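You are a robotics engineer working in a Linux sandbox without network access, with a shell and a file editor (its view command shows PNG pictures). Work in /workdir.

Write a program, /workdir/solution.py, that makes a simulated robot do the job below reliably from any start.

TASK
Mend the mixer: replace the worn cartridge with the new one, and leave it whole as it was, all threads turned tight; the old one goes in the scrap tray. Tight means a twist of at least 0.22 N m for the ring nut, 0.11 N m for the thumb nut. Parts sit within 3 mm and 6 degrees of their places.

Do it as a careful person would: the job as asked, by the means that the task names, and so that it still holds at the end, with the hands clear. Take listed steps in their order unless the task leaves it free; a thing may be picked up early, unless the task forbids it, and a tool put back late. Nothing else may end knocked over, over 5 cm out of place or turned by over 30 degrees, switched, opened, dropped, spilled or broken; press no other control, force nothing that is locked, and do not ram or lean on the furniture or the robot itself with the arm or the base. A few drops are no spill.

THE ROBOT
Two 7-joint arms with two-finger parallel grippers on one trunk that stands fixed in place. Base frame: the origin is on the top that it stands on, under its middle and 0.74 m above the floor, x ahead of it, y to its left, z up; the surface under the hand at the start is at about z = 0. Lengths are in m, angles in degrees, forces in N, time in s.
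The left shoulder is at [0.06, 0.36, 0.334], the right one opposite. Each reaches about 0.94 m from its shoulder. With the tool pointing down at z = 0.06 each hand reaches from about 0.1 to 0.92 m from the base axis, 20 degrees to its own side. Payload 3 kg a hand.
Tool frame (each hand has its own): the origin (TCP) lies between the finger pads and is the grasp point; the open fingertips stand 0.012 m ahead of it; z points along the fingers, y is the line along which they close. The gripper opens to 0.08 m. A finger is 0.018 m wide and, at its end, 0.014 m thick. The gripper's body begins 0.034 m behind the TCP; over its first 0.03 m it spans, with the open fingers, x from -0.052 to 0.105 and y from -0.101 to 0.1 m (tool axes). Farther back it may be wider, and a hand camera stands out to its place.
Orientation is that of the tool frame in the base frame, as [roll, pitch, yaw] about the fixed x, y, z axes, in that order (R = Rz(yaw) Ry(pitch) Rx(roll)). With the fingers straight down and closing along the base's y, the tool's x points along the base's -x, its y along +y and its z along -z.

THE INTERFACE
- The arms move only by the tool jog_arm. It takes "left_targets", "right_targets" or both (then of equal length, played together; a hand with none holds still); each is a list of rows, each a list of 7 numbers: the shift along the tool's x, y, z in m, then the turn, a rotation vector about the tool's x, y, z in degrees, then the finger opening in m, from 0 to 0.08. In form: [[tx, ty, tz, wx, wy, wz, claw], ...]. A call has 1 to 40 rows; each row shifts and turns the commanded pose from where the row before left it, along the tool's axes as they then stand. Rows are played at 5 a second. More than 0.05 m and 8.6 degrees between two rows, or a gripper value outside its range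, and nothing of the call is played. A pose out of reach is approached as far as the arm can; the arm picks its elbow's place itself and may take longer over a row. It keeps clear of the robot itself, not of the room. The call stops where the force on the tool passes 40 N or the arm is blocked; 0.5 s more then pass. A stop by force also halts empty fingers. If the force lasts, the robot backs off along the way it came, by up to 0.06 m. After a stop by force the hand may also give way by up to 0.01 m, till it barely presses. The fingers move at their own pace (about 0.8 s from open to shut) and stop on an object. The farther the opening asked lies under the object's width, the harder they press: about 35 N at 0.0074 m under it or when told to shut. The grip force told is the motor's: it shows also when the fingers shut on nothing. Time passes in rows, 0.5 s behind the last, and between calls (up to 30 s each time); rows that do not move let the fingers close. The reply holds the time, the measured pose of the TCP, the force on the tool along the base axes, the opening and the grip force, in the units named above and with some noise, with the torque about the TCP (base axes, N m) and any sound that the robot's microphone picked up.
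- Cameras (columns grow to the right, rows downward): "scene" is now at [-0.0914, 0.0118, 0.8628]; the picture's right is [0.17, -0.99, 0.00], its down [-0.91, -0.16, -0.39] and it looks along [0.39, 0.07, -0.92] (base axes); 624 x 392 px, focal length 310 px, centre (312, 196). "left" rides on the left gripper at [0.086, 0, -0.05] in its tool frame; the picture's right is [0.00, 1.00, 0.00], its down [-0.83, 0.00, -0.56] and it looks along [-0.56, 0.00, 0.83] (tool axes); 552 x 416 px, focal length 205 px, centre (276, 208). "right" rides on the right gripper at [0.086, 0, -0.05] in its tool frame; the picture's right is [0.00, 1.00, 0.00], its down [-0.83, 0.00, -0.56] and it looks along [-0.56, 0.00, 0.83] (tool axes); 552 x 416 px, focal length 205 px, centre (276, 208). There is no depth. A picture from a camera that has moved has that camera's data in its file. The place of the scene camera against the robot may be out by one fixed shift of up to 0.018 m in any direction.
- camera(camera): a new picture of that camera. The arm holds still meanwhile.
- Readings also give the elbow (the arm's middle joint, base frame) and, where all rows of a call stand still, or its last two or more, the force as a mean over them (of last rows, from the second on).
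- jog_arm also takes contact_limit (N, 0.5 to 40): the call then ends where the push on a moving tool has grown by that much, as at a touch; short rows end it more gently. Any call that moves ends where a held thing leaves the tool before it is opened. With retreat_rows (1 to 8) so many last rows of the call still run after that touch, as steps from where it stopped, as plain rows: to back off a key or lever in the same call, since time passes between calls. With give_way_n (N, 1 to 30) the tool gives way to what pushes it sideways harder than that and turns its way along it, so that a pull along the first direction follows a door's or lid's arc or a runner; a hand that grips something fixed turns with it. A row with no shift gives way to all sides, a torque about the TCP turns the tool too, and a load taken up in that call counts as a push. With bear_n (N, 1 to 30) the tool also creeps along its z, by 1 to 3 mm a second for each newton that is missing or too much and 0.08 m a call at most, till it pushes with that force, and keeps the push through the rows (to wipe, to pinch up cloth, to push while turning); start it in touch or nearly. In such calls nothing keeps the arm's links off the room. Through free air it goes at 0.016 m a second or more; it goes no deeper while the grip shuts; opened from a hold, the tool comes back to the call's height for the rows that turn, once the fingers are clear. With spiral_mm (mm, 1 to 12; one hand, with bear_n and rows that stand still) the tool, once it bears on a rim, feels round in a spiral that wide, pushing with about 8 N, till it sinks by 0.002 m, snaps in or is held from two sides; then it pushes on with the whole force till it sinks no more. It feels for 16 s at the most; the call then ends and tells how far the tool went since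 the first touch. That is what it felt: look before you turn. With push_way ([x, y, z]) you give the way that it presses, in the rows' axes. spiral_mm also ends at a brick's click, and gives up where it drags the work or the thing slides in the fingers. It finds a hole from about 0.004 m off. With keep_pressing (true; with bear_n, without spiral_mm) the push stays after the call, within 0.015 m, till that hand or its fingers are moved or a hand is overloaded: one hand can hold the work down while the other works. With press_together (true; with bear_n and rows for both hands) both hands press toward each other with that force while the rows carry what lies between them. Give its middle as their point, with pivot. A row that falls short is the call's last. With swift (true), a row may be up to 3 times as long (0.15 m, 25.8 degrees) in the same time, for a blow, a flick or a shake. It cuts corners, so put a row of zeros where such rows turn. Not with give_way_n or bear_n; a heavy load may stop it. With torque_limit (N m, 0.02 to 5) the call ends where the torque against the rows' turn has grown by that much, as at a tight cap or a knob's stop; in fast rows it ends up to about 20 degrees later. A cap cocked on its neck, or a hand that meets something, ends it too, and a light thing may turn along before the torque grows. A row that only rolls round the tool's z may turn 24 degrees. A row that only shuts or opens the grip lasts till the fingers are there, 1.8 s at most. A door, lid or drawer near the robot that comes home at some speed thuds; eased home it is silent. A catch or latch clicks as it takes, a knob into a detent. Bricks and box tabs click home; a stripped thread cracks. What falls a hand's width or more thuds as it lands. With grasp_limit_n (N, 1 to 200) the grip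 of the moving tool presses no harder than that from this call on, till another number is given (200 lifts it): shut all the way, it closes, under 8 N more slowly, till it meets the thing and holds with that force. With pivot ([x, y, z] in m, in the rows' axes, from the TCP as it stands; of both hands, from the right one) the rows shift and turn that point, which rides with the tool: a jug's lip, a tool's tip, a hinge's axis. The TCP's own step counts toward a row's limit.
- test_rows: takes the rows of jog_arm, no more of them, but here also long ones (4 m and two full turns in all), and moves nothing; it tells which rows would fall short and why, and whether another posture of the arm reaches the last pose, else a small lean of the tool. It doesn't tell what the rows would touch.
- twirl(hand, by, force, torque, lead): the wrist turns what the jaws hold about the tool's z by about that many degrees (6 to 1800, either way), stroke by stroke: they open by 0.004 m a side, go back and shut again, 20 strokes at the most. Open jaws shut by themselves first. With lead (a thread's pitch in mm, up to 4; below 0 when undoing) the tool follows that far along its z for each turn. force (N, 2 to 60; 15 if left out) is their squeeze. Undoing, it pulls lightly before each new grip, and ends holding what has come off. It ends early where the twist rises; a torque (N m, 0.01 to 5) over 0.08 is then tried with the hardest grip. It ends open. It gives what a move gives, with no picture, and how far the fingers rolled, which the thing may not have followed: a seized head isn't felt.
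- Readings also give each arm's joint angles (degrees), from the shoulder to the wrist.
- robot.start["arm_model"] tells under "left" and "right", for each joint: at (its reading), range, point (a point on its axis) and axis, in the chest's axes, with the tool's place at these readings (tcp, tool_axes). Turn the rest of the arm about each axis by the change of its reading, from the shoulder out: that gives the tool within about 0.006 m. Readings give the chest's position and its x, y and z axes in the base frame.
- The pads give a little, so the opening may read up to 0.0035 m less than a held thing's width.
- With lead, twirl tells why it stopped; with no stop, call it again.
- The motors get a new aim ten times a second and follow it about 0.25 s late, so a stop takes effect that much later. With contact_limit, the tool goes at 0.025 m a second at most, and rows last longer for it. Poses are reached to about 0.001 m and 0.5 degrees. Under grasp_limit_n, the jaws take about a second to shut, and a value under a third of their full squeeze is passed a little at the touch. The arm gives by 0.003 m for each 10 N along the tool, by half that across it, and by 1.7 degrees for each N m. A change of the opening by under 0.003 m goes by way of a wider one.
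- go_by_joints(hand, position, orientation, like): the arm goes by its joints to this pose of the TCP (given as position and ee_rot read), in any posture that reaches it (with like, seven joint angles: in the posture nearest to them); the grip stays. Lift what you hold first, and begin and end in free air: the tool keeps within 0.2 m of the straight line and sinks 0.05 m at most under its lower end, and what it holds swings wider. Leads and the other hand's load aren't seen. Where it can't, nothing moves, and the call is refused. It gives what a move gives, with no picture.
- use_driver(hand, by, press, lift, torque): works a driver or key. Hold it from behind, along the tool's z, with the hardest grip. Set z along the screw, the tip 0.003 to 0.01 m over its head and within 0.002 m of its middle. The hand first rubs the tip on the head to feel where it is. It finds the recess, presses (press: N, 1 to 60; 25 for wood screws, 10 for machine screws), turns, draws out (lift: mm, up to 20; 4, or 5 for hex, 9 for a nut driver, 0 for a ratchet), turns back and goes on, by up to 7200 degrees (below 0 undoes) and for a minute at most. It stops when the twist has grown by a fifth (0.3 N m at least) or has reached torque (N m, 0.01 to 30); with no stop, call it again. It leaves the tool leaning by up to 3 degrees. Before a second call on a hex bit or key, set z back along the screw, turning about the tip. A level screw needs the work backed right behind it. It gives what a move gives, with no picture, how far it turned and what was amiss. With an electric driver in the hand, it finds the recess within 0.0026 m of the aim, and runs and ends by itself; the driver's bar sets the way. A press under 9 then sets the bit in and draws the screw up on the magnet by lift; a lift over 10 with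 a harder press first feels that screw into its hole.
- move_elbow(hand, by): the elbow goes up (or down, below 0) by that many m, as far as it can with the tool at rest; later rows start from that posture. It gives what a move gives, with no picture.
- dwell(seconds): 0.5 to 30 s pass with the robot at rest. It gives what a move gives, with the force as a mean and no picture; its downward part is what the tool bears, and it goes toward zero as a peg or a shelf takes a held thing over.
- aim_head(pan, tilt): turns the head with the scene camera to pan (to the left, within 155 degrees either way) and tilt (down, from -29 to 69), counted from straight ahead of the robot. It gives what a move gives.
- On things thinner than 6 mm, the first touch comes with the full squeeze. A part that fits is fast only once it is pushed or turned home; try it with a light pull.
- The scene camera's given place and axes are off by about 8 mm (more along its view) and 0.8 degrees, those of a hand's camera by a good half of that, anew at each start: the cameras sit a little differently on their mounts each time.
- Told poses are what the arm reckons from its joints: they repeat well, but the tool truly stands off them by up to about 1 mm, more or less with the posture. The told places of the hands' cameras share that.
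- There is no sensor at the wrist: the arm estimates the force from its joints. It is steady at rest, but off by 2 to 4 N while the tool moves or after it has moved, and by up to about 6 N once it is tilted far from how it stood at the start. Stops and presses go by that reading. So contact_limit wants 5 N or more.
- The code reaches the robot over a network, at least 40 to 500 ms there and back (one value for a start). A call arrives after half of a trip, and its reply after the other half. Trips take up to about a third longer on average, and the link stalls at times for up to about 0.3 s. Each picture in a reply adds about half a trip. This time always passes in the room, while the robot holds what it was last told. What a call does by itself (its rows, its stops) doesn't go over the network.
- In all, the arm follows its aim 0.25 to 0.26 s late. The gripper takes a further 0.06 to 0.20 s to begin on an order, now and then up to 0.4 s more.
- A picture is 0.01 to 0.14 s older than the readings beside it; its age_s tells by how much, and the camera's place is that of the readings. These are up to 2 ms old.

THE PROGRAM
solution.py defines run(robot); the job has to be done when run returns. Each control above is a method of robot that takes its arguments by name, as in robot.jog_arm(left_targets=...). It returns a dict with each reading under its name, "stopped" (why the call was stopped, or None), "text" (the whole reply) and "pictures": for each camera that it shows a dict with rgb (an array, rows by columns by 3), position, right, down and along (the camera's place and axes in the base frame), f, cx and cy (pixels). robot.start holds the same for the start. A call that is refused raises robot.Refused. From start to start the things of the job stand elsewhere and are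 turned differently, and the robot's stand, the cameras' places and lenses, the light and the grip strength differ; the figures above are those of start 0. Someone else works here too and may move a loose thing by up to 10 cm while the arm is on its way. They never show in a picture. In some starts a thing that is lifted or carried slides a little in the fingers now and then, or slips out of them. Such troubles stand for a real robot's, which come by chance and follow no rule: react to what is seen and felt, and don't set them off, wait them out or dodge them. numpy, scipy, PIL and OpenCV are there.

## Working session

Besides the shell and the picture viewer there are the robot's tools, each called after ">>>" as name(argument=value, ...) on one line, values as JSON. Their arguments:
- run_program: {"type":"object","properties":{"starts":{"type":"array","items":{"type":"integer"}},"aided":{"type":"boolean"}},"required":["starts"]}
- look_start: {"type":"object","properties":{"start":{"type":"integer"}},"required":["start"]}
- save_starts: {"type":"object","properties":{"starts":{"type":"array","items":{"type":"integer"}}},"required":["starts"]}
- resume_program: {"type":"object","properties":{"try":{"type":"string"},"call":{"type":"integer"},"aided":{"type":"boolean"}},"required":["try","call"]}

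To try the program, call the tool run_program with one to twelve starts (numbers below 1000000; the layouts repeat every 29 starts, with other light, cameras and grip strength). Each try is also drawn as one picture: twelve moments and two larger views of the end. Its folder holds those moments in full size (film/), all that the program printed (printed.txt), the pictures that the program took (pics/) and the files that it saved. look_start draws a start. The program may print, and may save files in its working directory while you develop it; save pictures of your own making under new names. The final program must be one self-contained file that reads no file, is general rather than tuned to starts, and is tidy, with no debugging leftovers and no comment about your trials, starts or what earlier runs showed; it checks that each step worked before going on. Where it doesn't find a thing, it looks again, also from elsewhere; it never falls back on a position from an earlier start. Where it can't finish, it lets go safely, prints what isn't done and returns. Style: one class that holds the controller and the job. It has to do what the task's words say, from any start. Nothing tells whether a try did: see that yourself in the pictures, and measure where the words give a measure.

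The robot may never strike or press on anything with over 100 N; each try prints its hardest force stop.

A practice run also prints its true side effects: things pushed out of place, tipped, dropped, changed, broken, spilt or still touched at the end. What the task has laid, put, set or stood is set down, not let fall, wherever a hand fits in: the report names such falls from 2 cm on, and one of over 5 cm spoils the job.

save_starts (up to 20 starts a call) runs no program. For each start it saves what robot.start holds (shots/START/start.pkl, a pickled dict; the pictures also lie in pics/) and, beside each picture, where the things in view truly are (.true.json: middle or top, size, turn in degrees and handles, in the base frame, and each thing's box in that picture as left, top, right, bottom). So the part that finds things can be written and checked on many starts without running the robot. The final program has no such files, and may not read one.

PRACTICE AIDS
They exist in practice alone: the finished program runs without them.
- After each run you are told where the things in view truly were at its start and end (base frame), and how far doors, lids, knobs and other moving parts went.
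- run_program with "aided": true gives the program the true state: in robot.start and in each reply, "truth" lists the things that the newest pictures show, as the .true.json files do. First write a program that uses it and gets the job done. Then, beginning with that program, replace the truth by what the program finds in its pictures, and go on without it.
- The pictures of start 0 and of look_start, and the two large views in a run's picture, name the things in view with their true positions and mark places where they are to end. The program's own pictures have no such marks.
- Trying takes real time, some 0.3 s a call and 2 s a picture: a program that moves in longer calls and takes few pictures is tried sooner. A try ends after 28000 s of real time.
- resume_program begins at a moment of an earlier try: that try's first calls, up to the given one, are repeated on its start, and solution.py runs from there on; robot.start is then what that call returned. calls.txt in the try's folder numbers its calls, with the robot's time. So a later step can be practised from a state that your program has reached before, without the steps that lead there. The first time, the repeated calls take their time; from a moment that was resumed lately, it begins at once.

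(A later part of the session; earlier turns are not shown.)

```bash
cd /workdir/dev; cat job1.py
```

```text
# For each part: the height of its foot when seated, its width, and how far above its foot it is held.
SEAT = {NUT: 0.165, HANDLE: 0.143, DOME: 0.105, RING: 0.1075, WORN: 0.094, NEW: 0.094}
WIDTH = {NUT: 0.0245, HANDLE: 0.0425, DOME: 0.047, RING: 0.04, WORN: 0.008, NEW: 0.008}
HOLD = {NUT: 0.0145, HANDLE: 0.0145, DOME: 0.0355, RING: 0.028, WORN: 0.056, NEW: 0.056}
# For each thread: its pitch in mm, the squeeze, and the twist that it is turned to. Each takes three turns.
THREADS = {NUT: (1.0, 20, 0.22), RING: (1.5, 25, 0.36)}
# The score from which a thing counts as found.
SURE = {NUT: 0.45, HANDLE: 0.36, DOME: 0.38, RING: 0.3, WORN: 0.28, NEW: 0.24, TRAY: 0.5, LEAFLET: 0.3}
STEM_TOP, SOCKET_TOP = 0.173, 0.117
LOWEST = 0.1402  # with the TCP any lower, the palm meets the cartridge's stem
SHOULDER = np.array([0.06, -0.36, 0.0])
CAMERA = np.array([0.086, 0, -0.05])
TILTS = (0, -15, 15, -30, 30, 50)  # those with which the hand can still reach the table
MARGINS = np.array([0, 0.003, 0.007, 0.014, 0.025])
CELL, CORNER, CELLS = 0.0025, np.array([-0.2, -0.8]), (480, 640)
ROBOT = (((-0.07, 0.07), (-0.06, 0.06), 0.15), ((-0.09, 0.01), (-0.05, 0.05), 1),  # the head's foot and post
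         ((-0.1, 0.16), (0.26, 0.46), 1), ((-0.1, 0.15), (-0.45, -0.27), 0.14))  # the arms' bases
OVERVIEW = np.array([[0.3, -0.1, 0.36, 0, 0], [0.3, 0.1, 0.36, 0, 0], [0.22, 0.05, 0.36, 180, 0],
                     [0.42, 0.15, 0.36, 180, 0], [0.4, -0.1, 0.36, 90, 0], [0.22, 0.15, 0.36, 0, 0]])
TRIES = 6
HEAD = np.vstack([moved(SHAPES[name], p=SEAT[name] * Z) for name in (HANDLE, NUT)])
MIXER = np.vstack([HEAD, SHAPES[PLATE], SHAPES[SPOUT]])


def box(xs, ys, zs, pitch=0.01):
    """Points on the faces of a box."""
    points = np.array(list(itertools.product(*(np.linspace(a, b, int(abs(b - a) / pitch) + 2) for a, b in (xs, ys, zs)))))
    return points[((points == points.min(0)) | (points == points.max(0))).any(1)]


PALM = np.vstack([box((-0.032, 0.032), (-0.101, 0.101), (-0.034, -0.1)),
                  box((-0.053, 0.06), (-0.045, 0.045), (-0.045, -0.1)),
                  box((0.06, 0.105), (-0.045, 0.045), (-0.055, -0.1)),
                  box((-0.05, 0.05), (-0.05, 0.05), (-0.1, -0.26), 0.02)])
FINGER = np.vstack([box((-0.009, 0.009), (0, 0.014), (0.012, -0.01), 0.005),
                    box((-0.011, 0.011), (0.005, 0.032), (-0.01, -0.034))])
WRIST = box((-0.06, 0.06), (-0.06, 0.06), (-0.07, -0.06), 0.02)


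# A pose of the hand is (x, y, z, yaw, tilt). At yaw 0 its camera is on the side of -x; tilt raises the camera.
def frame(pose):
    return spin(Z, pose[3]) @ np.diag([-1, 1, -1]) @ spin(Y, pose[4])


def raised(pose, by):
    return np.add(pose, [0, 0, by, 0, 0])


def fingers(opening):
    return [(FINGER + opening / 2 * Y) * [1, side, 1] for side in (-1, 1)]


def wrapped(degrees):
    return (degrees + 180) % 360 - 180


def heading(vector):
    return np.degrees(np.arctan2(vector[1], vector[0]))


def lean(R):
    return np.degrees(np.arccos(np.clip(R[2, 2], -1, 1)))


def apart(a, b):
    return np.hypot(a[0] - b[0], a[1] - b[1])


def windings(place, yaws):
    """Those yaws, give or take a full turn, that the wrist can take at this place."""
    return [yaw + turn for yaw in yaws for turn in (-360, 0, 360) if -95 < yaw + turn - heading(place - SHOULDER) < 185]


def strain(pose):
    """How far the wrist is outside the ring round the shoulder in which the arm moves freely."""
    return max(abs(apart(pose[:3] - 0.21 * frame(pose)[:, 2], SHOULDER) - 0.53) - 0.2, 0)


def cells(points):
    return tuple(np.clip((points[:, :2] - CORNER) / CELL, 0, np.subtract(CELLS, 1)).astype(int).T)


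def points(name, R, p):
    return SHAPES[name][:, :3] @ R.T + p


def middle(name, R, p):
    return points(name, R, p).mean(0)


def rests(name):
    """The ways in which a thing can lie on the table."""
    if name in (TRAY, LEAFLET):
        return [spin(Z, yaw) for yaw in (range(0, 180, 8) if name == TRAY else range(-60, 61, 4))]
    if name == HANDLE:
        return [spin(Z, yaw) @ spin(X, roll) for roll in (0, 180, 90, -90) for yaw in range(0, 360, 10)]
    lying = [spin(Z, yaw) @ spin(Y, 90) for yaw in range(0, 360, 15)]
    return [LEVEL] + lying + [spin(X, 180)] * (name not in (WORN, NEW))


class Mender:
    """Replaces the mixer's cartridge with the right arm. A step that fails raises RuntimeError and is tried again."""

    def __init__(self, robot):
        self.robot, self.now = robot, robot.start
        self.claw = self.opening = 0.08  # the opening now asked for, and the one that frees the part at hand
        self.mount = np.zeros(7)  # correction to the told place of the hand's camera
        self.axis, self.yaw = None, 0.0  # where the mixer stands
        self.things = {}  # name: (R, p) of all that is not in the hand
        self.unsure = set()  # things whose pose is only a guess
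        self.held, self.grip, self.gap = None, None, 0.0  # the part in the hand, its (R, p) in the tool's frame
        self.fixed = np.zeros(CELLS, np.float32)
        self.relief = None
        self.heard = ''

    # The arm

    def call(self, control, **arguments):
        """Works a control and returns why it stopped, or ''."""
        try:
            self.now = getattr(self.robot, control)(**arguments)
        except self.robot.Refused as refusal:
            raise RuntimeError(f'{control} was refused: {refusal}')
        stop = self.now['stopped'] or ''
        self.heard += str(self.now.get('heard') or '')
        if self.held and ('left the tool' in stop or self.now['right_finger_gap'] < self.gap / 2):
            name = self.forget()
            self.things[name] = LEVEL, self.tool()[1] * [1, 1, 0]
            self.unsure.add(name)
            self.call('dwell', seconds=2)
            raise RuntimeError(f'the {name} slipped out of the fingers')
        return stop

    def tool(self):
        R = Rotation.from_euler('xyz', self.now['right_ee_rot'], degrees=True).as_matrix()
        return R, np.array(self.now['right_position'])

    def pose(self):
        R, p = self.tool()
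        rough = heading(p - SHOULDER) - self.now['right_joint angles'][6]
        return np.r_[p, rough + wrapped(heading(R[:, 1]) - 90 - rough), np.degrees(np.arctan2(R[2, 0], -R[2, 2]))]

    def rows(self, way, step=0.03, swing=8):
        (R, p), rows = self.tool(), []
        for pose in way:
            shift, turn = pose[:3] - p, Rotation.from_matrix(R.T @ frame(pose)).as_rotvec(degrees=True)
            count = int(max(np.linalg.norm(shift) / step, np.linalg.norm(turn) / swing)) + 1
            rows += [np.r_[spin(turn, -i / count) @ R.T @ shift, turn] / count for i in range(count)]
            R, p = frame(pose), pose[:3]
        return rows

    def targets(self, rows):
        return [[*map(float, row), self.claw] for row in rows]

    def play(self, rows, **limits):
        for first in range(0, len(rows), 40):
            stop = self.call('jog_arm', right_targets=self.targets(rows[first:first + 40]), **limits)
            if stop:
                return stop
        return ''

    def jaws(self, opening):
        self.claw = float(opening)
        self.play([np.zeros(6)])

    def rise(self, to, step=0.03, **limits):
        """Moves straight up or down to that height and returns why it stopped, or ''."""
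        R, p = self.tool()
        count = int(abs(to - p[2]) / step) + 1
        return self.play([np.r_[R[2] * (to - p[2]) / count, 0, 0, 0]] * count, **limits)

    def follow(self, way):
        """Goes through free air along these poses and trims the hand onto the last."""
        still = [np.zeros(6)] * 2
        stop = self.play(self.rows(way) + still)
        for _ in range(2):
            error = np.sum(self.rows(way[-1:]), 0)
            if stop or np.abs(error[:3]).max() < 0.0005 and np.abs(error[3:]).max() < 0.4:
                break
            stop = self.play([0.8 * row for row in self.rows(way[-1:])] + still[1:])
        if stop or np.linalg.norm(self.tool()[1] - way[-1][:3]) > 0.004:
            raise RuntimeError(f'the hand did not arrive: {stop or "it fell short"}')

    def reaches(self, way):
        way = way[::-(len(way) // 38 + 1)][::-1]
        try:
            reply = self.robot.test_rows(right_targets=self.targets(self.rows(way, 4, 180)))
        except self.robot.Refused:
            return False
        return 'every row is in reach' in reply['text']

    # The room

    def chart(self, things, *clouds):
        """Maps the heights of the things and of any further points, widened by each of the margins."""
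        heights = np.zeros(CELLS, np.float32)
        cloud = np.vstack([points(name, *pose) for name, pose in things.items()] + list(clouds))
        np.maximum.at(heights, cells(cloud), cloud[:, 2])
        heights = cv2.morphologyEx(heights, cv2.MORPH_CLOSE, np.ones((9, 9)))
        self.relief = []
        for margin in MARGINS:
            disc = cv2.getStructuringElement(cv2.MORPH_ELLIPSE, (2 * round(margin / CELL) + 1,) * 2)
            self.relief.append(np.maximum(cv2.dilate(heights + np.minimum(heights / 5, float(margin)), disc), self.fixed))
        self.relief = np.array(self.relief)

    def others(self, name):
        return {other: pose for other, pose in self.things.items() if other != name}

    def wall_off(self, xs, ys, height):
        (i, j), (k, m) = cells(np.c_[xs, ys])
        self.fixed[i:j + 1, k:m + 1] = np.maximum(self.fixed[i:j + 1, k:m + 1], height)

    def floor(self, places):
        """The height of the table, plate or tray under the places; NaN where nothing can lie."""
        heights = self.relief[0][cells(places)]
        return np.where((self.fixed[cells(places)] > 0) | (places[:, 0] < 0), np.nan, heights * (heights < 0.015))

    def outline(self, opening):
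        """Points on the hand and its load, in the tool's frame."""
        return np.vstack([PALM, *fingers(opening)] + ([points(self.held, *self.grip)[::3]] if self.held else []))

    def sunk(self, pose, outline):
        """How far the hand in this pose would have to rise to clear the chart, for each of the margins."""
        R, p = frame(pose), pose[:3]
        inward = unit(R[:, :2] @ R[:, :2].T @ unit((SHOULDER - p) * [1, 1, 0]))
        cloud = np.vstack([outline @ R.T, WRIST + 0.088 * inward - 0.21 * R[:, 2]]) + p
        return (self.relief[(slice(None), *cells(cloud))] - cloud[:, 2]).max(1)

    def clearance(self, pose, outline):
        return MARGINS[self.sunk(pose, outline) <= 0].max(initial=0)

    def route(self, stops, cruise):
        """Poses that lead through the stops, rising over what is in the way; None if that is too high."""
        line = [self.pose()]
        for stop in stops:
            change = stop - line[-1]
            count = int(max(np.hypot(*change[:2]) / 0.028, np.hypot(*change[3:]) / 7.8)) + 1
            line += list(np.linspace(line[-1], stop, count + 1)[1:])
        outline = self.outline(max(self.claw, self.now['right_finger_gap']))
        need = np.array([max(pose[2] + self.sunk(pose, outline)[-1] + 0.014, cruise) for pose in line])
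        need = np.maximum(need[:-1], need[1:])
        climb, descent = np.maximum.accumulate(np.r_[line[0][2], need]), np.maximum.accumulate(np.r_[line[-1][2], need[::-1]])
        way = [line[0]]
        for a, b, level in zip(line, line[1:], np.minimum(climb[1:], descent[:0:-1])):
            way += [raised(a, level - a[2])] * int(abs(level - way[-1][2]) > 1e-4) + [raised(b, level - b[2])]
        return way[1:] + [line[-1]] if need.max() < 0.45 else None

    def travel(self, goals, short=0.0):
        """Goes to that much above the first of the goals that is in reach, and returns its number."""
        self.chart(self.things)
        for number, goal in enumerate(goals[:40]):
            above = raised(goal, short)
            detour = [np.r_[self.axis[:2], 0, yaw, 0] for yaw in (self.pose()[3], goal[3])]
            for stops, cruise in (([above], 0.12), ([above], 0.05), (detour + [above], 0.05)):
                way = self.route(stops, cruise)
                if way and self.reaches(way + [goal]):
                    self.follow(way)
                    return number
        raise RuntimeError('the hand finds no way there')
```

```bash
cd /workdir/dev; cat job2.py
```

```text
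    # The eye

    def look(self):
        picture = self.robot.camera(camera='right')['pictures']['right']
        R, p = self.tool()
        hand = fingers(self.now['right_finger_gap']) + ([points(self.held, *self.grip)] if self.held else [])
        return {**remounted(analyse(picture), self.mount), 'hand': [piece @ R.T + p for piece in hand]}

    def uncluttered(self, view, name):
        known = {other: points(other, *pose) for other, pose in self.others(name).items() if other not in self.unsure}
        outlines = [known.pop(flat) for flat in (PLATE, TRAY) if flat in known]
        return masked(view, view['hand'] + list(known.values()), outlines)

    def hidden(self, eye, point):
        ray = np.linspace(eye, point, 80)[:-2]
        return (self.relief[0][cells(ray)] > ray[:, 2] + 0.002).any()

    def look_at(self, name, point, height, yaw):
        """Looks down at the point from about that height and yaw, where nothing else hides it."""
        self.chart(self.others(name))
        distance = apart(point, SHOULDER)
        place = point + unit((point - SHOULDER) * [1, 1, 0]) * (np.clip(distance, 0.38, 0.74) - distance)
        outline, stands = self.outline(self.claw), []
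        for turn, back in itertools.product(windings(place, self.yaw + np.arange(0, 360, 30)), (0, 0.06)):
            pose = np.r_[place[:2] - back * spin(Z, turn)[:2, 0], height, turn, 0]
            lift = max(self.sunk(pose, outline)[-1] + 0.014, 0)
            blocked = self.hidden(pose[:3] + lift * Z + frame(pose) @ CAMERA, point)
            stands.append((abs(wrapped(turn - yaw)) / 1000 + back + lift + 5 * strain(pose) + blocked, raised(pose, lift)))
        self.travel([pose for _, pose in sorted(stands, key=lambda stand: stand[0])])
        return self.look()

    def on_mixer(self, p):
        return apart(p, self.axis) < 0.02 and p[2] > 0.06

    def worth(self, name, hit):
        """The score of a hit, scaled so that 1 counts as found; on the mixer much of a part is hidden."""
        return hit[0] / SURE[name] * (1.5 if self.on_mixer(hit[2]) else 1)

    def sighting(self, name, view):
        return refine([view], SHAPES[name], *self.things[name], 0.005, turns=[Z] * (name in (HANDLE, TRAY)))

    def glimpsed(self, name, view):
        return self.worth(name, self.sighting(name, view)) > 0.6

    def recheck(self, name, view, worth=0.7):
        """Whether the thing shows where it is thought to be; its pose is then corrected."""
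        hit = self.sighting(name, view)
        if self.worth(name, hit) > worth:
            self.things[name] = hit[1:]
        return self.worth(name, hit) > worth

    def refresh(self, view):
        """Follows the loose things that someone has moved; returns whether there was one."""
        self.chart(self.things)
        changed = False
        for name, (R, p) in list(self.things.items()):
            top = np.r_[middle(name, R, p)[:2], points(name, R, p)[:, 2].max()]
            if name not in SURE or name == LEAFLET or name in self.unsure or self.on_mixer(p) or lean(R) > 8:
                continue
            if not shows(view, top) or self.hidden(view['eye'], top) or self.glimpsed(name, view):
                continue
            level = [T for T in rests(name) if lean(T) < 1]
            hits = search(self.uncluttered(view, name), SHAPES[name], level, top, 0.12, self.floor)
            if hits and self.worth(name, hits[0]) > 0.9:
                self.things[name], changed = hits[0][1:], True
        return changed

    def candidates(self, name, view, centre, reach):
        """Poses in which the thing may show, on the table or on the mixer: best first."""
        self.chart(self.others(name))
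        hits = search(self.uncluttered(view, name), SHAPES[name], rests(name), centre, reach, self.floor, keep=12)
        if name in SEAT and apart(centre, self.axis) < reach and shows(view, self.axis + 0.14 * Z):
            places = self.axis + np.arange(SEAT[name], 0.18, 0.002)[:, None] * Z
            _, R, p = ranked(sweep(view, SHAPES[name], R, places) for R in rests(name) if lean(R) < 1)[0]
            hits.append(refine([view], SHAPES[name], R, p, 0.003, LEVEL, LEVEL))
        return sorted(hits, key=lambda hit: -self.worth(name, hit))

    def examine(self, name, R, p):
        """Looks closely from two sides and returns whether the thing is there; its pose is then noted."""
        self.things[name], centre = (R, p), middle(name, R, p)
        height = 0.21 if name == TRAY or self.on_mixer(p) else 0.11
        views = [self.look_at(name, centre, height, self.pose()[3] + turn) for turn in (0, 120)]
        hits = [hit for view in views for hit in self.candidates(name, view, centre, 0.03)[:4]]
        hits = [refine(views, SHAPES[name], R, p, 0.004, LEVEL, LEVEL, 8) for _, R, p in hits]
        best = max(hits, key=lambda hit: self.worth(name, hit), default=None)
        if best is None or self.worth(name, best) < 1:
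            return False
        _, R, p = best
        if lean(R) < 6 and abs(p[2] - self.floor(p[None])[0]) < 0.003:
            _, R, p = refine(views, SHAPES[name], spin(Z, heading(R[:, 0])), np.r_[p[:2], self.floor(p[None])], 0.002)
        self.things[name] = R, p
        self.unsure.discard(name)
        return True

    def locate(self, name):
        """Finds a thing where it was, else round there, else anywhere on the table."""
        guess, yaw = middle(name, *self.things[name]) + 0.01 * Z, self.pose()[3]
        looks = [(guess, 0.22, 0, 0.16), (guess, 0.24, 180, 0.2), (guess, 0.3, 90, 0.28), (guess, 0.3, -90, 0.28)]
        table = [np.array([x, y, 0.02]) for x in (0.2, 0.45) for y in (-0.45, -0.15, 0.15, 0.4)]
        looks += [(place, 0.3, turn, 0.24) for turn in (0, 180) for place in sorted(table, key=lambda q: apart(q, guess))]
        refuted = []
        for centre, height, turn, reach in looks:
            view = self.look_at(name, centre, height, yaw + turn)
            if name not in self.unsure and self.recheck(name, view):
                self.refresh(view)
                return
            self.unsure.add(name)
            for hit in self.candidates(name, view, centre, reach):
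                place = middle(name, *hit[1:])
                if self.worth(name, hit) > 0.65 and all(np.linalg.norm(place - other) > 0.025 for other in refuted):
                    if self.examine(name, *hit[1:]):
                        return
                    refuted.append(place)
                    break
        raise RuntimeError(f'the {name} is nowhere to be seen')

    def find_mixer(self, view):
        """Poses of the whole mixer under each thing that looks like its thumb nut."""
        near = np.array(list(itertools.product((-0.004, 0, 0.004), (-0.004, 0, 0.004), [-SEAT[NUT]])))
        shape, hits = MIXER[MIXER[:, 12] != GREY], []
        for _, _, p in search(view, SHAPES[NUT], [LEVEL], 0.35 * X, 0.4, lambda places: 0 * places[:, 0] + SEAT[NUT], 5):
            _, R, p = ranked(sweep(view, shape, spin(Z, yaw), p + near) for yaw in range(0, 360, 6))[0]
            hits.append(refine([view], shape, R, p, 0.006, turns=[Z], swing=3))
        return hits

    def find(self, name, views, centre, reach):
        """The hit for a thing that the views agree on best."""
        self.chart(self.others(name))
        hits = [hit for view in views for hit in search(view, SHAPES[name], rests(name), centre, reach, self.floor, 5)[:2]]
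        support = [sum(refine([view], SHAPES[name], R, p, 0.008)[0] for view in views if shows(view, middle(name, R, p)))
                   for _, R, p in hits]
        return hits[int(np.argmax(support))] if hits else (0, LEVEL, centre)

    def place_mixer(self, axis, yaw):
        self.axis, self.yaw = np.r_[axis[:2], 0], yaw
        for name in (PLATE, BODY, SPOUT, WORN, RING, DOME, HANDLE, NUT):
            self.things[name] = spin(Z, yaw), self.axis + SEAT.get(name, 0) * Z

    def calibrate(self, views):
        """Finds the mixer's axis and the camera's true mount together, from views all round the mixer."""
        targets = ((HEAD, np.array([[0, 0.015, 0.17], [0, -0.015, 0.17], [-0.03, 0, 0.165], [0.01, 0, 0.175]]), 1.0),
                   (SHAPES[PLATE], np.array(list(itertools.product((-0.04, 0.04), (-0.05, 0.05), [0.012]))), 0.7))

        def errors(x, marks):
            placed = [(view, corners @ spin(Z, x[9]).T + [*x[7:9], 0], *rest) for view, corners, *rest in marks]
            misses = [weight * (project(remounted(view, x[:7]), corners) - pixels) for view, corners, pixels, weight in placed]
            return np.r_[np.ravel(misses), x[:7] / np.repeat([0.01, 0.02], [3, 4])]

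        x = np.r_[np.zeros(7), self.axis[:2], self.yaw]
        for span in (0.02, 0.005, 0.002, 0.002):
            marks = []
            for view, (shape, corners, weight) in itertools.product(views, targets):
                trial, edges = remounted(view, x[:7]), shape[shape[:, 12] < PLAIN]
                score, R, p = refine([trial], edges, spin(Z, x[9]), np.r_[x[7:9], 0], span, turns=[Z], swing=1.5)
                if score > 0.2:
                    marks.append((view, corners, project(trial, corners @ R.T + p), weight))
            x = least_squares(errors, x, loss='cauchy', f_scale=0.7, x_scale=[0.01] * 9 + [0.6], args=(marks,)).x
        if len(marks) < 9 or np.median(np.abs(errors(x, marks))) > 0.6:
            raise RuntimeError('the views of the mixer do not agree')
        self.mount = x[:7]
        self.place_mixer(x[7:9], x[9])

    def survey(self):
        """Finds the mixer, the leaflet behind it, the tray and the new cartridge."""
        self.mount, self.fixed[:], views, hits = np.zeros(7), 0, [], []
        for xs, ys, height in ROBOT:
            self.wall_off(xs, ys, height)
        self.rise(0.36)
        for stand in OVERVIEW:
            self.follow(list(np.linspace(self.pose(), stand, 4)[1:]))
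            views.append(self.look())
            hits = ranked(hits + self.find_mixer(views[-1]))
            if len(views) >= 3 and hits and hits[0][0] > 0.22:
                break
        if not hits:
            raise RuntimeError('the mixer is nowhere to be seen')
        self.place_mixer(hits[0][2], heading(hits[0][1][:, 0]))
        self.things[LEAFLET] = self.find(LEAFLET, views, self.axis + 0.24 * X, 0.28)[1:]
        self.wall_off((max(points(LEAFLET, *self.things[LEAFLET])[:, 0].max() + 0.04, self.axis[0] + 0.2), 1), (-1, 1), 1)
        for turn, height in ((180, 0.27), (180, 0.21), (90, 0.21), (0, 0.21), (0, 0.27)):
            views.append(self.look_at(None, self.axis + 0.19 * Z, height, self.yaw + turn))
        self.calibrate(views)
        views = [remounted(view, self.mount) for view in views]
        for name in (TRAY, NEW):
            hit = self.find(name, [self.uncluttered(view, name) for view in views[:4]], 0.35 * X, 0.44)
            self.things[name] = hit[1:]
            if self.worth(name, hit) < 0.75:
                self.locate(name)
```

```bash
cd /workdir/dev; cat job3.py; cat devtail.py; cat rep.sh; cat res.py; cat data.py; cat ov.py
```

```text
    # The hand

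    def close_on(self, name):
        self.jaws(0)
        self.gap = self.now['right_finger_gap']
        if abs(self.gap - WIDTH[name]) > 0.003:
            self.unsure.add(name)
            raise RuntimeError(f'the fingers did not meet the {name}')
        (R, p), (T, q) = self.tool(), self.things.pop(name)
        self.held, self.grip = name, (R.T @ T, R.T @ (q - p) * [1, 0, 1])

    def load(self):
        """The pose of the part in the hand."""
        R, p = self.tool()
        return R @ self.grip[0], p + R @ self.grip[1]

    def forget(self):
        """Notes that the part is no longer in the hand, and returns its name."""
        name, self.things[self.held], self.held = self.held, self.load(), None
        return name

    def open_for(self, name):
        self.opening = max(WIDTH[name], 0.014) + 0.02
        self.jaws(self.opening)

    def feel_down(self, to, force, beyond=0.0):
        """Lowers the hand gently to that height, or so much beyond it, and returns how far above it it came to bear."""
        for _ in range(2):
            self.rise(to - beyond, 0.0025, contact_limit=force)
            if self.tool()[1][2] < to + 0.003:
                break
        return self.tool()[1][2] - to

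    def reach_for(self, name, pose):
        """Lowers the open hand round the part."""
        if self.feel_down(pose[2], 8) > 0.004:
            self.unsure.add(name)
            raise RuntimeError(f'something is in the way of the {name}')
        if not self.now['stopped']:
            self.follow([pose])

    def grips(self, name):
        """Ways to take a loose part, best first: (pose, the tilt to set it down with, or None if it is fit for use)."""
        R, p = self.things[name]
        self.chart(self.others(name))
        along = heading(R[:, 0] if name == HANDLE else R[:, 2])
        yaws = (along, along + 180) if name == HANDLE or 8 < lean(R) < 172 else range(0, 360, 10)
        outline, found = self.outline(self.opening), []
        for yaw, tilt in itertools.product(windings(p, yaws), TILTS):
            pose = np.r_[p + HOLD[name] * R[:, 2], yaw, tilt]
            x, _, z = frame([0, 0, 0, yaw, 0]).T @ R[:, 2]
            needed = 0 if name == WORN else wrapped(180 - heading([z, x]))
            if abs(needed) > 140:
                needed = 90 if tilt < 0 else -90
            then = np.clip(tilt + needed, min(TILTS), max(TILTS))
            then, cost = (then, 1) if abs(tilt + needed - then) < 15 else (tilt, 2)
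            if tilt == 0 and lean(R) < 6 or name == WORN:
                then, cost = None, 0
            if tilt or lean(R) > 6:
                centre = pose[:3] if name in (WORN, NEW) else p + SHAPES[name][:, 2].max() / 2 * R[:, 2]
                pose[:3] = centre - 0.006 * frame(pose)[:, 2]
            lift = max(self.sunk(pose, outline)[1] + 0.002, 0)
            if lift < 0.007 and ((points(name, R, p) - pose[:3]) @ frame(pose)[:, 2]).min() > -0.03:
                pose = raised(pose, lift)
                cost += 2 * strain(pose) - 4 * self.clearance(pose, outline) + abs(tilt) / 500 + abs(yaw - self.yaw) / 1e4
                found.append((cost, pose, then))
        return [way[1:] for way in sorted(found, key=lambda way: way[0])]

    def pick(self, name):
        """Takes a loose part up; returns the tilt to set it down with, or None if it is fit for use."""
        self.open_for(name)
        ways = self.grips(name)
        short = max(points(name, *self.things[name])[:, 2].max() - HOLD[name] + 0.035, 0.045)
        pose, then = ways[self.travel([pose for pose, _ in ways], short)]
        R, p = self.things[name]
        if not self.recheck(name, self.look(), 1 if then is None else 0.8):
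            self.unsure.add(name)
            raise RuntimeError(f'the {name} is no longer where it was')
        T, q = self.things[name]
        pose = np.r_[q + T @ R.T @ (pose[:3] - p), pose[3] + heading((T @ R.T)[:, 0]), pose[4]]
        self.follow([raised(pose, short)])
        self.reach_for(name, pose)
        self.close_on(name)
        self.rise(pose[2] + 0.04)
        return then

    def parking(self):
        """Open places on the table, each with its cost."""
        self.chart(self.things, points(WORN, *self.things[TRAY]))
        room = CELL * cv2.distanceTransform(np.uint8(self.relief[0] == 0), cv2.DIST_L2, 5)
        places = np.array(list(itertools.product(np.arange(0.18, 0.6, 0.03), np.arange(-0.36, 0.3, 0.03), [0])))
        costs = [0.3 * abs(apart(place, SHOULDER) - 0.46) + 0.1 * apart(place, self.axis) for place in places]
        costs -= np.minimum(room[cells(places)], 0.12)
        return [(cost, place) for cost, place in zip(costs, places) if 0.38 < apart(place, SHOULDER) < 0.7]

    def spots(self, tilt):
        """Poses in which to set the held part down, best first: the worn cartridge in the tray, others on the table."""
        if self.held == WORN:
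            self.chart(self.things)
            R, p = self.things[TRAY]
            offsets = itertools.product((-0.03, -0.015, 0, 0.015, 0.03), repeat=2)
            places, tilts = [(0.5 * np.hypot(x, y), p + R @ [x, y, 0.005]) for x, y in offsets], TILTS
        else:
            places, tilts = self.parking(), [tilt]
        outline, now, found = self.outline(self.opening), self.pose(), []
        for (cost, place), slant in itertools.product(places, tilts):
            height = place[2] + 0.001 - (outline @ frame([0, 0, 0, 0, slant])[2]).min()
            for yaw in windings(place, range(0, 360, 30)):
                pose = np.r_[place[:2], height, yaw, slant]
                room = self.clearance(pose, outline)
                effort = 2 * strain(pose) + abs(slant - now[4]) / 330 + abs(yaw - now[3]) / 1e4
                found += [(cost + effort - 4 * room, pose)] * int(room > 0)
        return [pose for _, pose in sorted(found, key=lambda spot: spot[0])]

    def set_down(self, tilt=0):
        name = self.held
        for _ in range(4):
            if name == WORN and TRAY in self.unsure:
                self.locate(TRAY)
            spots = self.spots(tilt)
            pose = spots[self.travel(spots, 0.045)]
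            view = self.look()
            if name == WORN and not self.glimpsed(TRAY, view):
                self.unsure.add(TRAY)
            elif not self.refresh(view):
                break
        self.rise(pose[2] + 0.012)
        if self.feel_down(pose[2], 5, 0.01) > 0.009:
            raise RuntimeError(f'something is in the way under the {name}')
        R, p = self.things[self.forget()]
        self.open_for(name)
        self.rise(pose[2] + 0.045)
        self.follow([raised(pose, 0.045)])
        self.things[name] = spin(Z, heading(R[:, 0])), np.r_[p[:2], 0.004 * (name == WORN)]
        if lean(R) > 6 or not self.recheck(name, self.look()):
            self.unsure.add(name)
            self.locate(name)

    # The mixer

    def over_mixer(self, height, yaw):
        return [np.r_[self.axis[:2], height, turn, 0] for turn in windings(self.axis, (yaw, yaw + 180))]

    def twirl(self, **arguments):
        stop = self.call('twirl', hand='right', **arguments)
        self.claw = 0.0 if 'still held' in stop else min(self.now['right_finger_gap'], 0.08)
        return stop

    def take_off(self, name):
        R, p = self.things[name]
        self.open_for(name)
        height = max(p[2] + HOLD[name], LOWEST)
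        goals = self.over_mixer(height, heading(R[:, 0]) if name == HANDLE else self.yaw)
        pose = goals[self.travel(goals, 0.21 - height)]
        self.follow([raised(pose, 0.008)])
        self.reach_for(name, pose)
        if name in THREADS:
            for _ in range(4):
                if 'come off' in self.twirl(by=-840, force=30, lead=-THREADS[name][0]):
                    break
                self.follow([np.r_[pose[:3], self.pose()[3:]]])
            else:
                self.unsure.add(name)
                raise RuntimeError(f'the {name} does not come off its thread')
        self.things[name] = spin(Z, heading(R[:, 0])), self.tool()[1] - HOLD[name] * Z
        self.close_on(name)
        top = SOCKET_TOP if name in (WORN, NEW) else STEM_TOP
        if self.rise(self.tool()[1][2] + 0.008, 0.002) or self.rise(top + HOLD[name] + 0.018, 0.01):
            raise RuntimeError(f'the {name} sticks')

    def put_on(self, name):
        """Lowers the held part onto the mixer until it is home, or rests on the start of its thread."""
        top = SOCKET_TOP if name == NEW else STEM_TOP
        goals = self.over_mixer(top + self.grip[1][2] + 0.012, self.yaw)
        if name == HANDLE:
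            turn = heading(self.load()[0][:, 0]) - self.pose()[3]
            goals = [goal for goal in goals if abs(wrapped(goal[3] + turn - self.yaw)) < 90]
        pose = goals[self.travel(goals)]
        score, R, p = self.height_fit(name, self.look(), *self.load())
        if score < 0.12:
            raise RuntimeError(f'the {name} does not sit right in the fingers')
        home = self.tool()[1][2] - p[2] + SEAT[name] + (0.003 * THREADS[name][0] if name in THREADS else 0)
        if name == HANDLE:
            self.follow([pose + [0, 0, 0, wrapped(self.yaw - heading(R[:, 0])), 0]])
        self.heard = ''
        for slack in (0.0025, 0.0035, 0.0035, 0.0035):
            self.rise(home - 0.004, 0.003, contact_limit=7)
            if self.tool()[1][2] < home + slack or 'snap' in self.heard:
                break
            self.play([np.zeros(6)] * 5, bear_n=10, spiral_mm=3)
        else:
            raise RuntimeError(f'the {name} does not go home')
        if name not in THREADS:
            self.rise(self.tool()[1][2] - 0.004, 0.002)
            self.rise(self.tool()[1][2] + 0.004)
        if name in (DOME, HANDLE) and 'snap' not in self.heard:
            raise RuntimeError(f'the {name} does not snap home')
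        self.things[self.forget()] = spin(Z, self.yaw), self.axis + SEAT[name] * Z

    def tighten(self, name):
        """Runs the nut down its thread, then turns it in slow strokes until it has withstood the twist three times."""
        pitch, force, torque = THREADS[name]
        start = np.r_[self.axis[:2], max(SEAT[name] + HOLD[name], LOWEST), heading(self.axis - SHOULDER) + 45, 0]
        if name == RING:
            self.open_for(name)
            self.rise(LOWEST + 0.003 * pitch)
        self.twirl(by=900, force=force, torque=torque, lead=pitch)
        turned, withstood = self.now['fingers rolled'], 0
        for _ in range(24):
            self.open_for(name)
            self.follow([start])
            self.jaws(0)
            withstood += 'torque grew' in self.play([[0, 0, 0, 0, 0, 2]] * 40, torque_limit=torque)
            turned += start[3] - self.pose()[3]
            if withstood == 3:
                break
        if withstood < 3 or turned < 900:
            raise RuntimeError(f'the {name} does not run home and get tight')

    def height_fit(self, name, view, R, p):
        return refine([view], SHAPES[name], R, p, 0.007, [view['axes'][:, 0], Z], [Z] * (name == HANDLE), 8)

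    def seated(self, name):
        """Whether the part shows in its place on the mixer, from one side or another."""
        R, p = spin(Z, self.yaw), self.axis + SEAT[name] * Z
        for turn in (0, 90, 180):
            score, T, q = self.height_fit(name, self.look_at(None, self.axis + 0.19 * Z, 0.21, self.yaw + turn), R, p)
            if score > 0.17 and -0.005 < q[2] - p[2] < 0.0028 and abs(heading((T @ R.T)[:, 0])) < 4:
                return True
        return False

    # The job

    def in_tray(self):
        R, p = self.things[TRAY]
        return (np.abs((points(WORN, *self.things[WORN]) - p) @ R) < [0.062, 0.072, 0.09]).all()

    def remove(self, name):
        if name in self.unsure:
            self.locate(name)
        if self.on_mixer(self.things[name][1]):
            if name == WORN:
                self.locate(TRAY)
            self.take_off(name)
            self.set_down()

    def scrap(self):
        for name in (TRAY, WORN):
            self.locate(name)
        if not self.in_tray():
            self.pick(WORN)
            self.set_down()
        if not self.in_tray():
            raise RuntimeError('the worn cartridge is not in the tray')

    def fetch(self, name):
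        """Takes the part upright into the hand; one that lies otherwise is first turned over or brought nearer."""
        self.locate(name)
        for _ in range(5):
            if self.on_mixer(self.things[name][1]):
                return self.take_off(name)
            tilt = self.pick(name)
            if tilt is None:
                return None
            self.set_down(tilt)
        raise RuntimeError(f'the {name} does not stay upright')

    def install(self, name):
        self.fetch(name)
        self.put_on(name)
        self.unsure.add(name)
        if name in THREADS:
            self.tighten(name)
        self.open_for(name)
        if not self.seated(name):
            raise RuntimeError(f'the {name} is not in its place')
        self.unsure.discard(name)

    def free_hand(self):
        """Sets down what the hand holds, or lets go of what it has met."""
        if self.held:
            self.set_down(0 if lean(self.grip[0]) > 165 else self.pose()[4])
        else:
            self.jaws(max(self.opening, self.claw))

    def insist(self, step, *arguments):
        for attempt in range(TRIES):
            try:
                if attempt:
                    self.free_hand()
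                return step(*arguments)
            except RuntimeError as trouble:
                print(f'Trouble: {trouble}.')
        raise RuntimeError(f'{TRIES} attempts failed')

    def stow_left_arm(self):
        self.call('go_by_joints', hand='left', position=[0.36, 0.56, 0.52], orientation=[180, 0, 180],
                  like=[0, -30, -35, 125, -20, 85, -25])

    def withdraw(self):
        """Leaves the hand empty and well above the work."""
        try:
            self.free_hand()
            if self.axis is not None:
                self.travel(self.over_mixer(0.34, self.yaw))
        except RuntimeError as trouble:
            print(f'Trouble: {trouble}.')
            if self.held:
                self.forget()
                self.rise(0, 0.005, contact_limit=6)
            self.jaws(self.opening)
            self.rise(0.34)

    def run(self):
        steps = [('clear the left arm', self.stow_left_arm), ('find the things', self.survey)]
        steps += [(f'take off the {name}', self.remove, name) for name in (NUT, HANDLE, DOME, RING, WORN)]
        steps += [(f'fit the {name}', self.install, name) for name in (NEW, RING, DOME, HANDLE, NUT)]
        steps += [('leave the worn cartridge in the tray', self.scrap)]
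        try:
            while steps:
                self.insist(*steps[0][1:])
                steps.pop(0)
            print('The mixer is mended.')
        except RuntimeError as trouble:
            print(f'Giving up: {trouble}. Not done: {"; ".join(step[0] for step in steps)}.')
        self.withdraw()


def run(robot):
    Mender(robot).run()


import builtins, pickle, time, traceback, functools
np.set_printoptions(precision=4, suppress=True, linewidth=200)
_log = open('log.txt', 'w')
def log(*a): builtins.print(*a, file=_log, flush=True)
def print(*a): builtins.print(*a); log('PRINT', *a)
_TN = {NUT: 'thumb nut', HANDLE: 'mixer handle', DOME: 'dome cover', RING: 'ring nut', WORN: 'worn cartridge', NEW: 'new cartridge', TRAY: 'scrap', LEAFLET: 'leaflet'}
def _fmt(v):
    if isinstance(v, dict): return 'view'
    if isinstance(v, (list, tuple)):
        if len(v) == 3 and isinstance(v[1], np.ndarray) and v[1].shape == (3, 3): return '(%.2f lean %.0f %s)' % (v[0], lean(v[1]), v[2].round(4))
        return '[%d: %s]' % (len(v), ' '.join(_fmt(q) for q in v[:2]))
    if isinstance(v, np.ndarray): return 'lean %.0f' % lean(v) if v.shape == (3, 3) else str(v.round(4))
    if isinstance(v, float): return '%.4f' % v
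    return str(v)[:110]
class Dev(Mender):
    depth = 0; n = 0; truth = {}; label = ''
    def call(self, control, **a):
        try: return super().call(control, **a)
        finally:
            l = self.now; self.elbow = min(getattr(self, 'elbow', (9,)), (l['right_elbow'][2], *l['right_elbow'][:2])); self.calls = getattr(self, 'calls', 0) + 1
            for t in l.get('truth') or []: self.truth[t['name']] = t
            extra = {k: v for k, v in a.items() if k not in ('right_targets', 'hand', 'like')}
            if extra or l['stopped'] or l.get('heard'):
                t = self.truth.get(_TN.get(self.held)); rel = ''
                if t and l.get('truth'): rel = 'TRUE rel %s tilt %s yaw %s' % (((np.array(t['centre']) - self.tool()[1]) * 1000).round(1), t['tilt'], t['yaw'])
                log('  ' * self.depth + f"> {control} {extra} t={l['time_s']} {self.pose().round(4)} F={l['right_force']} gap={l['right_finger_gap']} {l.get('fingers rolled', '')} {rel} {l.get('heard') or ''} {(l['stopped'] or '').replace('the force on the tool changed by as much as was asked', 'TOUCH').split(';')[0][:140]}")
    def look(self):
        camera = self.robot.camera
        def keep(**a):
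            r = camera(**a); p = r['pictures']['right']; self.n += 1
            for t in r.get('truth') or []: self.truth[t['name']] = t
            d = {k: v for k, v in p.items() if k != 'rgb'}
            d.update(png=cv2.imencode('.png', p['rgb'][:, :, ::-1])[1], truth=r.get('truth'), held=self.held, read={k: v for k, v in self.now.items() if k not in ('pictures', 'text', 'truth')},
                     state={k: getattr(self, k) for k in ('mount', 'axis', 'yaw', 'things', 'unsure', 'held', 'grip', 'gap', 'claw', 'opening')})
            pickle.dump(d, open(f"v{self.n:03d}_{self.label}.pkl", 'wb')); log('  ' * self.depth + f'picture {self.n} at {self.pose().round(3)}')
            return r
        class Proxy:
            camera = staticmethod(keep)
        robot, self.robot = self.robot, Proxy
        try: return super().look()
        finally: self.robot = robot
    def reaches(self, way):
        ok = super().reaches(way)
        if not ok: log('  ' * self.depth + 'unreachable', way[-1].round(3))
        return ok
    def err(self, name):
        t = self.truth.get(_TN.get(name))
        if t is None or name not in self.things: return ''
        R, p = self.things[name]; P = points(name, R, p); c = p + R @ ((SHAPES[name][:, :3].min(0) + SHAPES[name][:, :3].max(0)) / 2)
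        return 'ERR %s tilt %s/%.0f' % (((c - np.array(t.get('centre', t.get('top')))) * 1000).round(1), t.get('tilt'), lean(R))
def _wrap(k):
    f = getattr(Mender, k)
    @functools.wraps(f)
    def g(self, *a, **kw):
        big = k in ('survey', 'remove', 'install', 'scrap', 'locate', 'examine', 'pick', 'set_down', 'take_off', 'put_on', 'tighten', 'seated', 'withdraw')
        old = self.label
        if big:
            log('  ' * self.depth + k, *map(_fmt, a), 't=%s' % self.now['time_s']); self.depth += 1
            self.label = k.replace('_', '') + '_' + str(a[0] if a and isinstance(a[0], str) else self.held).replace(' ', '')
        t0 = time.process_time()
        try:
            r = f(self, *a, **kw)
            name = a[0] if a and isinstance(a[0], str) else None
            if k != 'recheck' or not r or len(a) > 2 and a[2] != 0.6 or len(a) == 2:
                log('  ' * self.depth + '=', k, *([] if big else map(_fmt, a)), '->', _fmt(r), self.err(name) if k in ('recheck', 'examine', 'locate') else '', 'cpu %.1f' % (time.process_time() - t0))
            return r
        finally:
            self.label = old
            if big: self.depth -= 1
    setattr(Dev, k, g)
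for _k in 'survey remove install scrap locate examine pick set_down take_off put_on tighten seated withdraw recheck refresh candidates find calibrate grips spots feel_down'.split(): _wrap(_k)
_refine = refine
def refine(*a, **kw):
    r = _refine(*a, **kw)
    import sys
    if sys._getframe(1).f_code.co_name in ('height_fit',) or sys._getframe(2).f_code.co_name == 'recheck': log('        refine', _fmt(r), 'moved', ((r[2] - a[3]) * 1000).round(1), 'turn %.1f' % heading((r[1] @ a[2].T)[:, 0]))
    return r
def run(robot):
    j = Dev(robot)
    try: j.run()
    except Exception: print(traceback.format_exc())
    print('t', j.now['time_s'], 'pictures', j.n, 'lowest elbow', j.elbow, 'cpu %.0f' % time.process_time())
#!/bin/bash
# short report of a run
for d in /workdir/runs/$1_*; do echo "== $(basename $d): $(grep -h '^PRINT' $d/log.txt | sed 's/PRINT //' | cut -c1-150 | tr '\n' '|')"; done

def restore(robot, pkl, **over):
    j = Dev(robot); s = pickle.load(open(pkl, 'rb'))['state']
    for k, v in {**s, **over}.items(): setattr(j, k, v)
    for xs, ys, height in ROBOT: j.wall_off(xs, ys, height)
    j.wall_off((max(points(LEAFLET, *j.things[LEAFLET])[:, 0].max() + 0.04, j.axis[0] + 0.2), 1), (-1, 1), 1)
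    return j
import pickle, glob, cv2, numpy as np, os
np.set_printoptions(precision=4, suppress=True, linewidth=200)
def load(f):
    d=pickle.load(open(f,'rb')); d['rgb']=cv2.imdecode(d['png'],1)[:,:,::-1].copy(); d['file']=f
    d['label']=os.path.basename(f)[5:-4]
    return d
def tr(d,name):
    for t in d['truth'] or []:
        if t['name']==name: return t
def files(pat,run='02[23]_*'): return sorted(glob.glob(f'/workdir/runs/{run}/v*_{pat}.pkl'))
def sheet(imgs,cols,out='/workdir/pics/m1.png',scale=1,labels=None):
    h=max(i.shape[0] for i in imgs); w=max(i.shape[1] for i in imgs)
    rows=(len(imgs)+cols-1)//cols; S=np.zeros((rows*h,cols*w,3),np.uint8)
    for k,i in enumerate(imgs):
        if i.ndim==2: i=np.dstack([i]*3)
        S[k//cols*h:k//cols*h+i.shape[0],k%cols*w:k%cols*w+i.shape[1]]=i
    if scale!=1: S=cv2.resize(S,None,fx=scale,fy=scale,interpolation=cv2.INTER_CUBIC if scale>1 else cv2.INTER_AREA)
    if labels:
        for k,l in enumerate(labels): cv2.putText(S,str(l),(int(k%cols*w*scale)+2,int(k//cols*h*scale)+11),0,0.4,(255,255,0),1)
    cv2.imwrite(out,S[:,:,::-1])
def proj(d,P):
    q=np.asarray(P,float)-d['position']; z=q@d['along']
    return np.stack([d['cx']+d['f']*(q@d['right'])/z,d['cy']+d['f']*(q@d['down'])/z],-1)
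def crop(d,P,w,h=None):
    h=h or w; u,v=proj(d,P)
    return cv2.getRectSubPix(d['rgb'],(w,h),(float(round(u)),float(round(v))))[::-1,::-1].copy()
from see import *
def overlay(rgb, view, shape, R, p, w=130, k=3, h=None):
    h = h or w
    E, Pa = facing(view, shape, R, p)
    uv = project(view, p + E[:, :3])
    c = np.clip(((uv.min(0) + uv.max(0)) / 2).round(), 0, [551, 415])
    im = cv2.resize(cv2.getRectSubPix(rgb, (w + 1, h + 1), tuple(map(float, c))), None, fx=k, fy=k, interpolation=cv2.INTER_CUBIC)
    im = np.clip(im * (110 / np.median(rgb)), 0, 255).astype(np.uint8)
    for u in (uv - c + [w / 2 + 0.5, h / 2 + 0.5]) * k - 0.5:
        if np.abs(u).max() < 5000: cv2.circle(im, tuple(int(round(x)) for x in u), 1 if k > 2 else 0, (0, 255, 0), -1)
    return im[::-1, ::-1].copy()
```

```bash
cd /workdir/runs; ls -d 036_*; ../dev/rep.sh 036; ls 036_*1 | head -20; for d in 036_*; do echo "== $d"; awk '/tighten/{f=1} f&&/twirl|torque_limit/{print} /= tighten/{f=0}' $d/log.txt | sed -E 's/F=\[[^]]*\]//; s/TRUE rel.*yaw [-0-9.]+//' | cut -c1-170 | grep -c torque_limit; done
```

```text
036_start1
036_start16
036_start19
036_start20
036_start21
036_start23
036_start24
036_start25
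036_start28
036_start3
036_start5
036_start6
== 036_start1: Trouble: the thumb nut is no longer where it was.|The mixer is mended.|t 885.2 pictures 45 lowest elbow (0.5239, 0.058, -0.0939) cpu 32|
== 036_start16: The mixer is mended.|t 968.0 pictures 42 lowest elbow (0.5369, -0.028, -0.1197) cpu 31|
== 036_start19: The mixer is mended.|t 907.1 pictures 43 lowest elbow (0.53, -0.0463, -0.1209) cpu 33|
== 036_start20: The mixer is mended.|t 1004.7 pictures 44 lowest elbow (0.5069, -0.0282, -0.0969) cpu 30|
== 036_start21: Trouble: the worn cartridge slipped out of the fingers.|Trouble: the hand finds no way there.|Trouble: the hand finds no way there.|Trouble: the hand finds no way there.|Trouble: the hand finds no way there.|Trouble: the hand finds no way there.|Trouble: the hand finds no way there.|Giving up: 6 attempts failed. Not done: leave the worn cartridge in the tray.|t 921.2 pictures 53 lowest elbow (0.5439, 0.302, -0.2939) cpu 38|
== 036_start23: Trouble: the dome cover slipped out of the fingers.|Trouble: the ring nut slipped out of the fingers.|Trouble: the hand finds no way there.|Trouble: the hand finds no way there.|Trouble: the hand finds no way there.|Trouble: the hand finds no way there.|Trouble: the hand finds no way there.|Giving up: 6 attempts failed. Not done: fit the ring nut; fit the dome cover; fit the handle; fit the thumb nut; leave the worn cartridge in the tray.|Trouble: the hand finds no way there.|t 670.0 pictures 45 lowest elbow (0.4832, 0.0931, -0.0711) cpu 47|
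== 036_start24: The mixer is mended.|t 877.1 pictures 42 lowest elbow (0.438, 0.0498, -0.0501) cpu 30|
== 036_start25: The mixer is mended.|t 1118.3 pictures 41 lowest elbow (0.4599, 0.0829, -0.0601) cpu 29|
== 036_start28: The mixer is mended.|t 950.8 pictures 42 lowest elbow (0.4812, 0.0351, -0.0702) cpu 29|
== 036_start3: The mixer is mended.|t 1036.5 pictures 41 lowest elbow (0.4879, 0.1248, -0.08) cpu 30|
== 036_start5: The mixer is mended.|t 877.6 pictures 41 lowest elbow (0.5208, 0.0231, -0.095) cpu 29|
== 036_start6: Trouble: the worn cartridge is nowhere to be seen.|The mixer is mended.|t 1103.5 pictures 71 lowest elbow (0.4619, 0.2891, -0.165) cpu 60|
036_start1:
calls.txt
film
film.png
log.txt
pics
printed.txt
solution.py
v001_survey_None.pkl
v002_survey_None.pkl
v003_survey_None.pkl
v004_survey_None.pkl
v005_survey_None.pkl
v006_survey_None.pkl
v007_survey_None.pkl
v008_survey_None.pkl
v009_setdown_thumbnut.pkl
v010_setdown_thumbnut.pkl
v011_setdown_handle.pkl
v012_setdown_handle.pkl
== 036_start1
10
== 036_start16
10
== 036_start19
12
== 036_start20
10
== 036_start21
10
== 036_start23
0
== 036_start24
10
== 036_start25
14
== 036_start28
12
== 036_start3
12
== 036_start5
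11
== 036_start6
10
```

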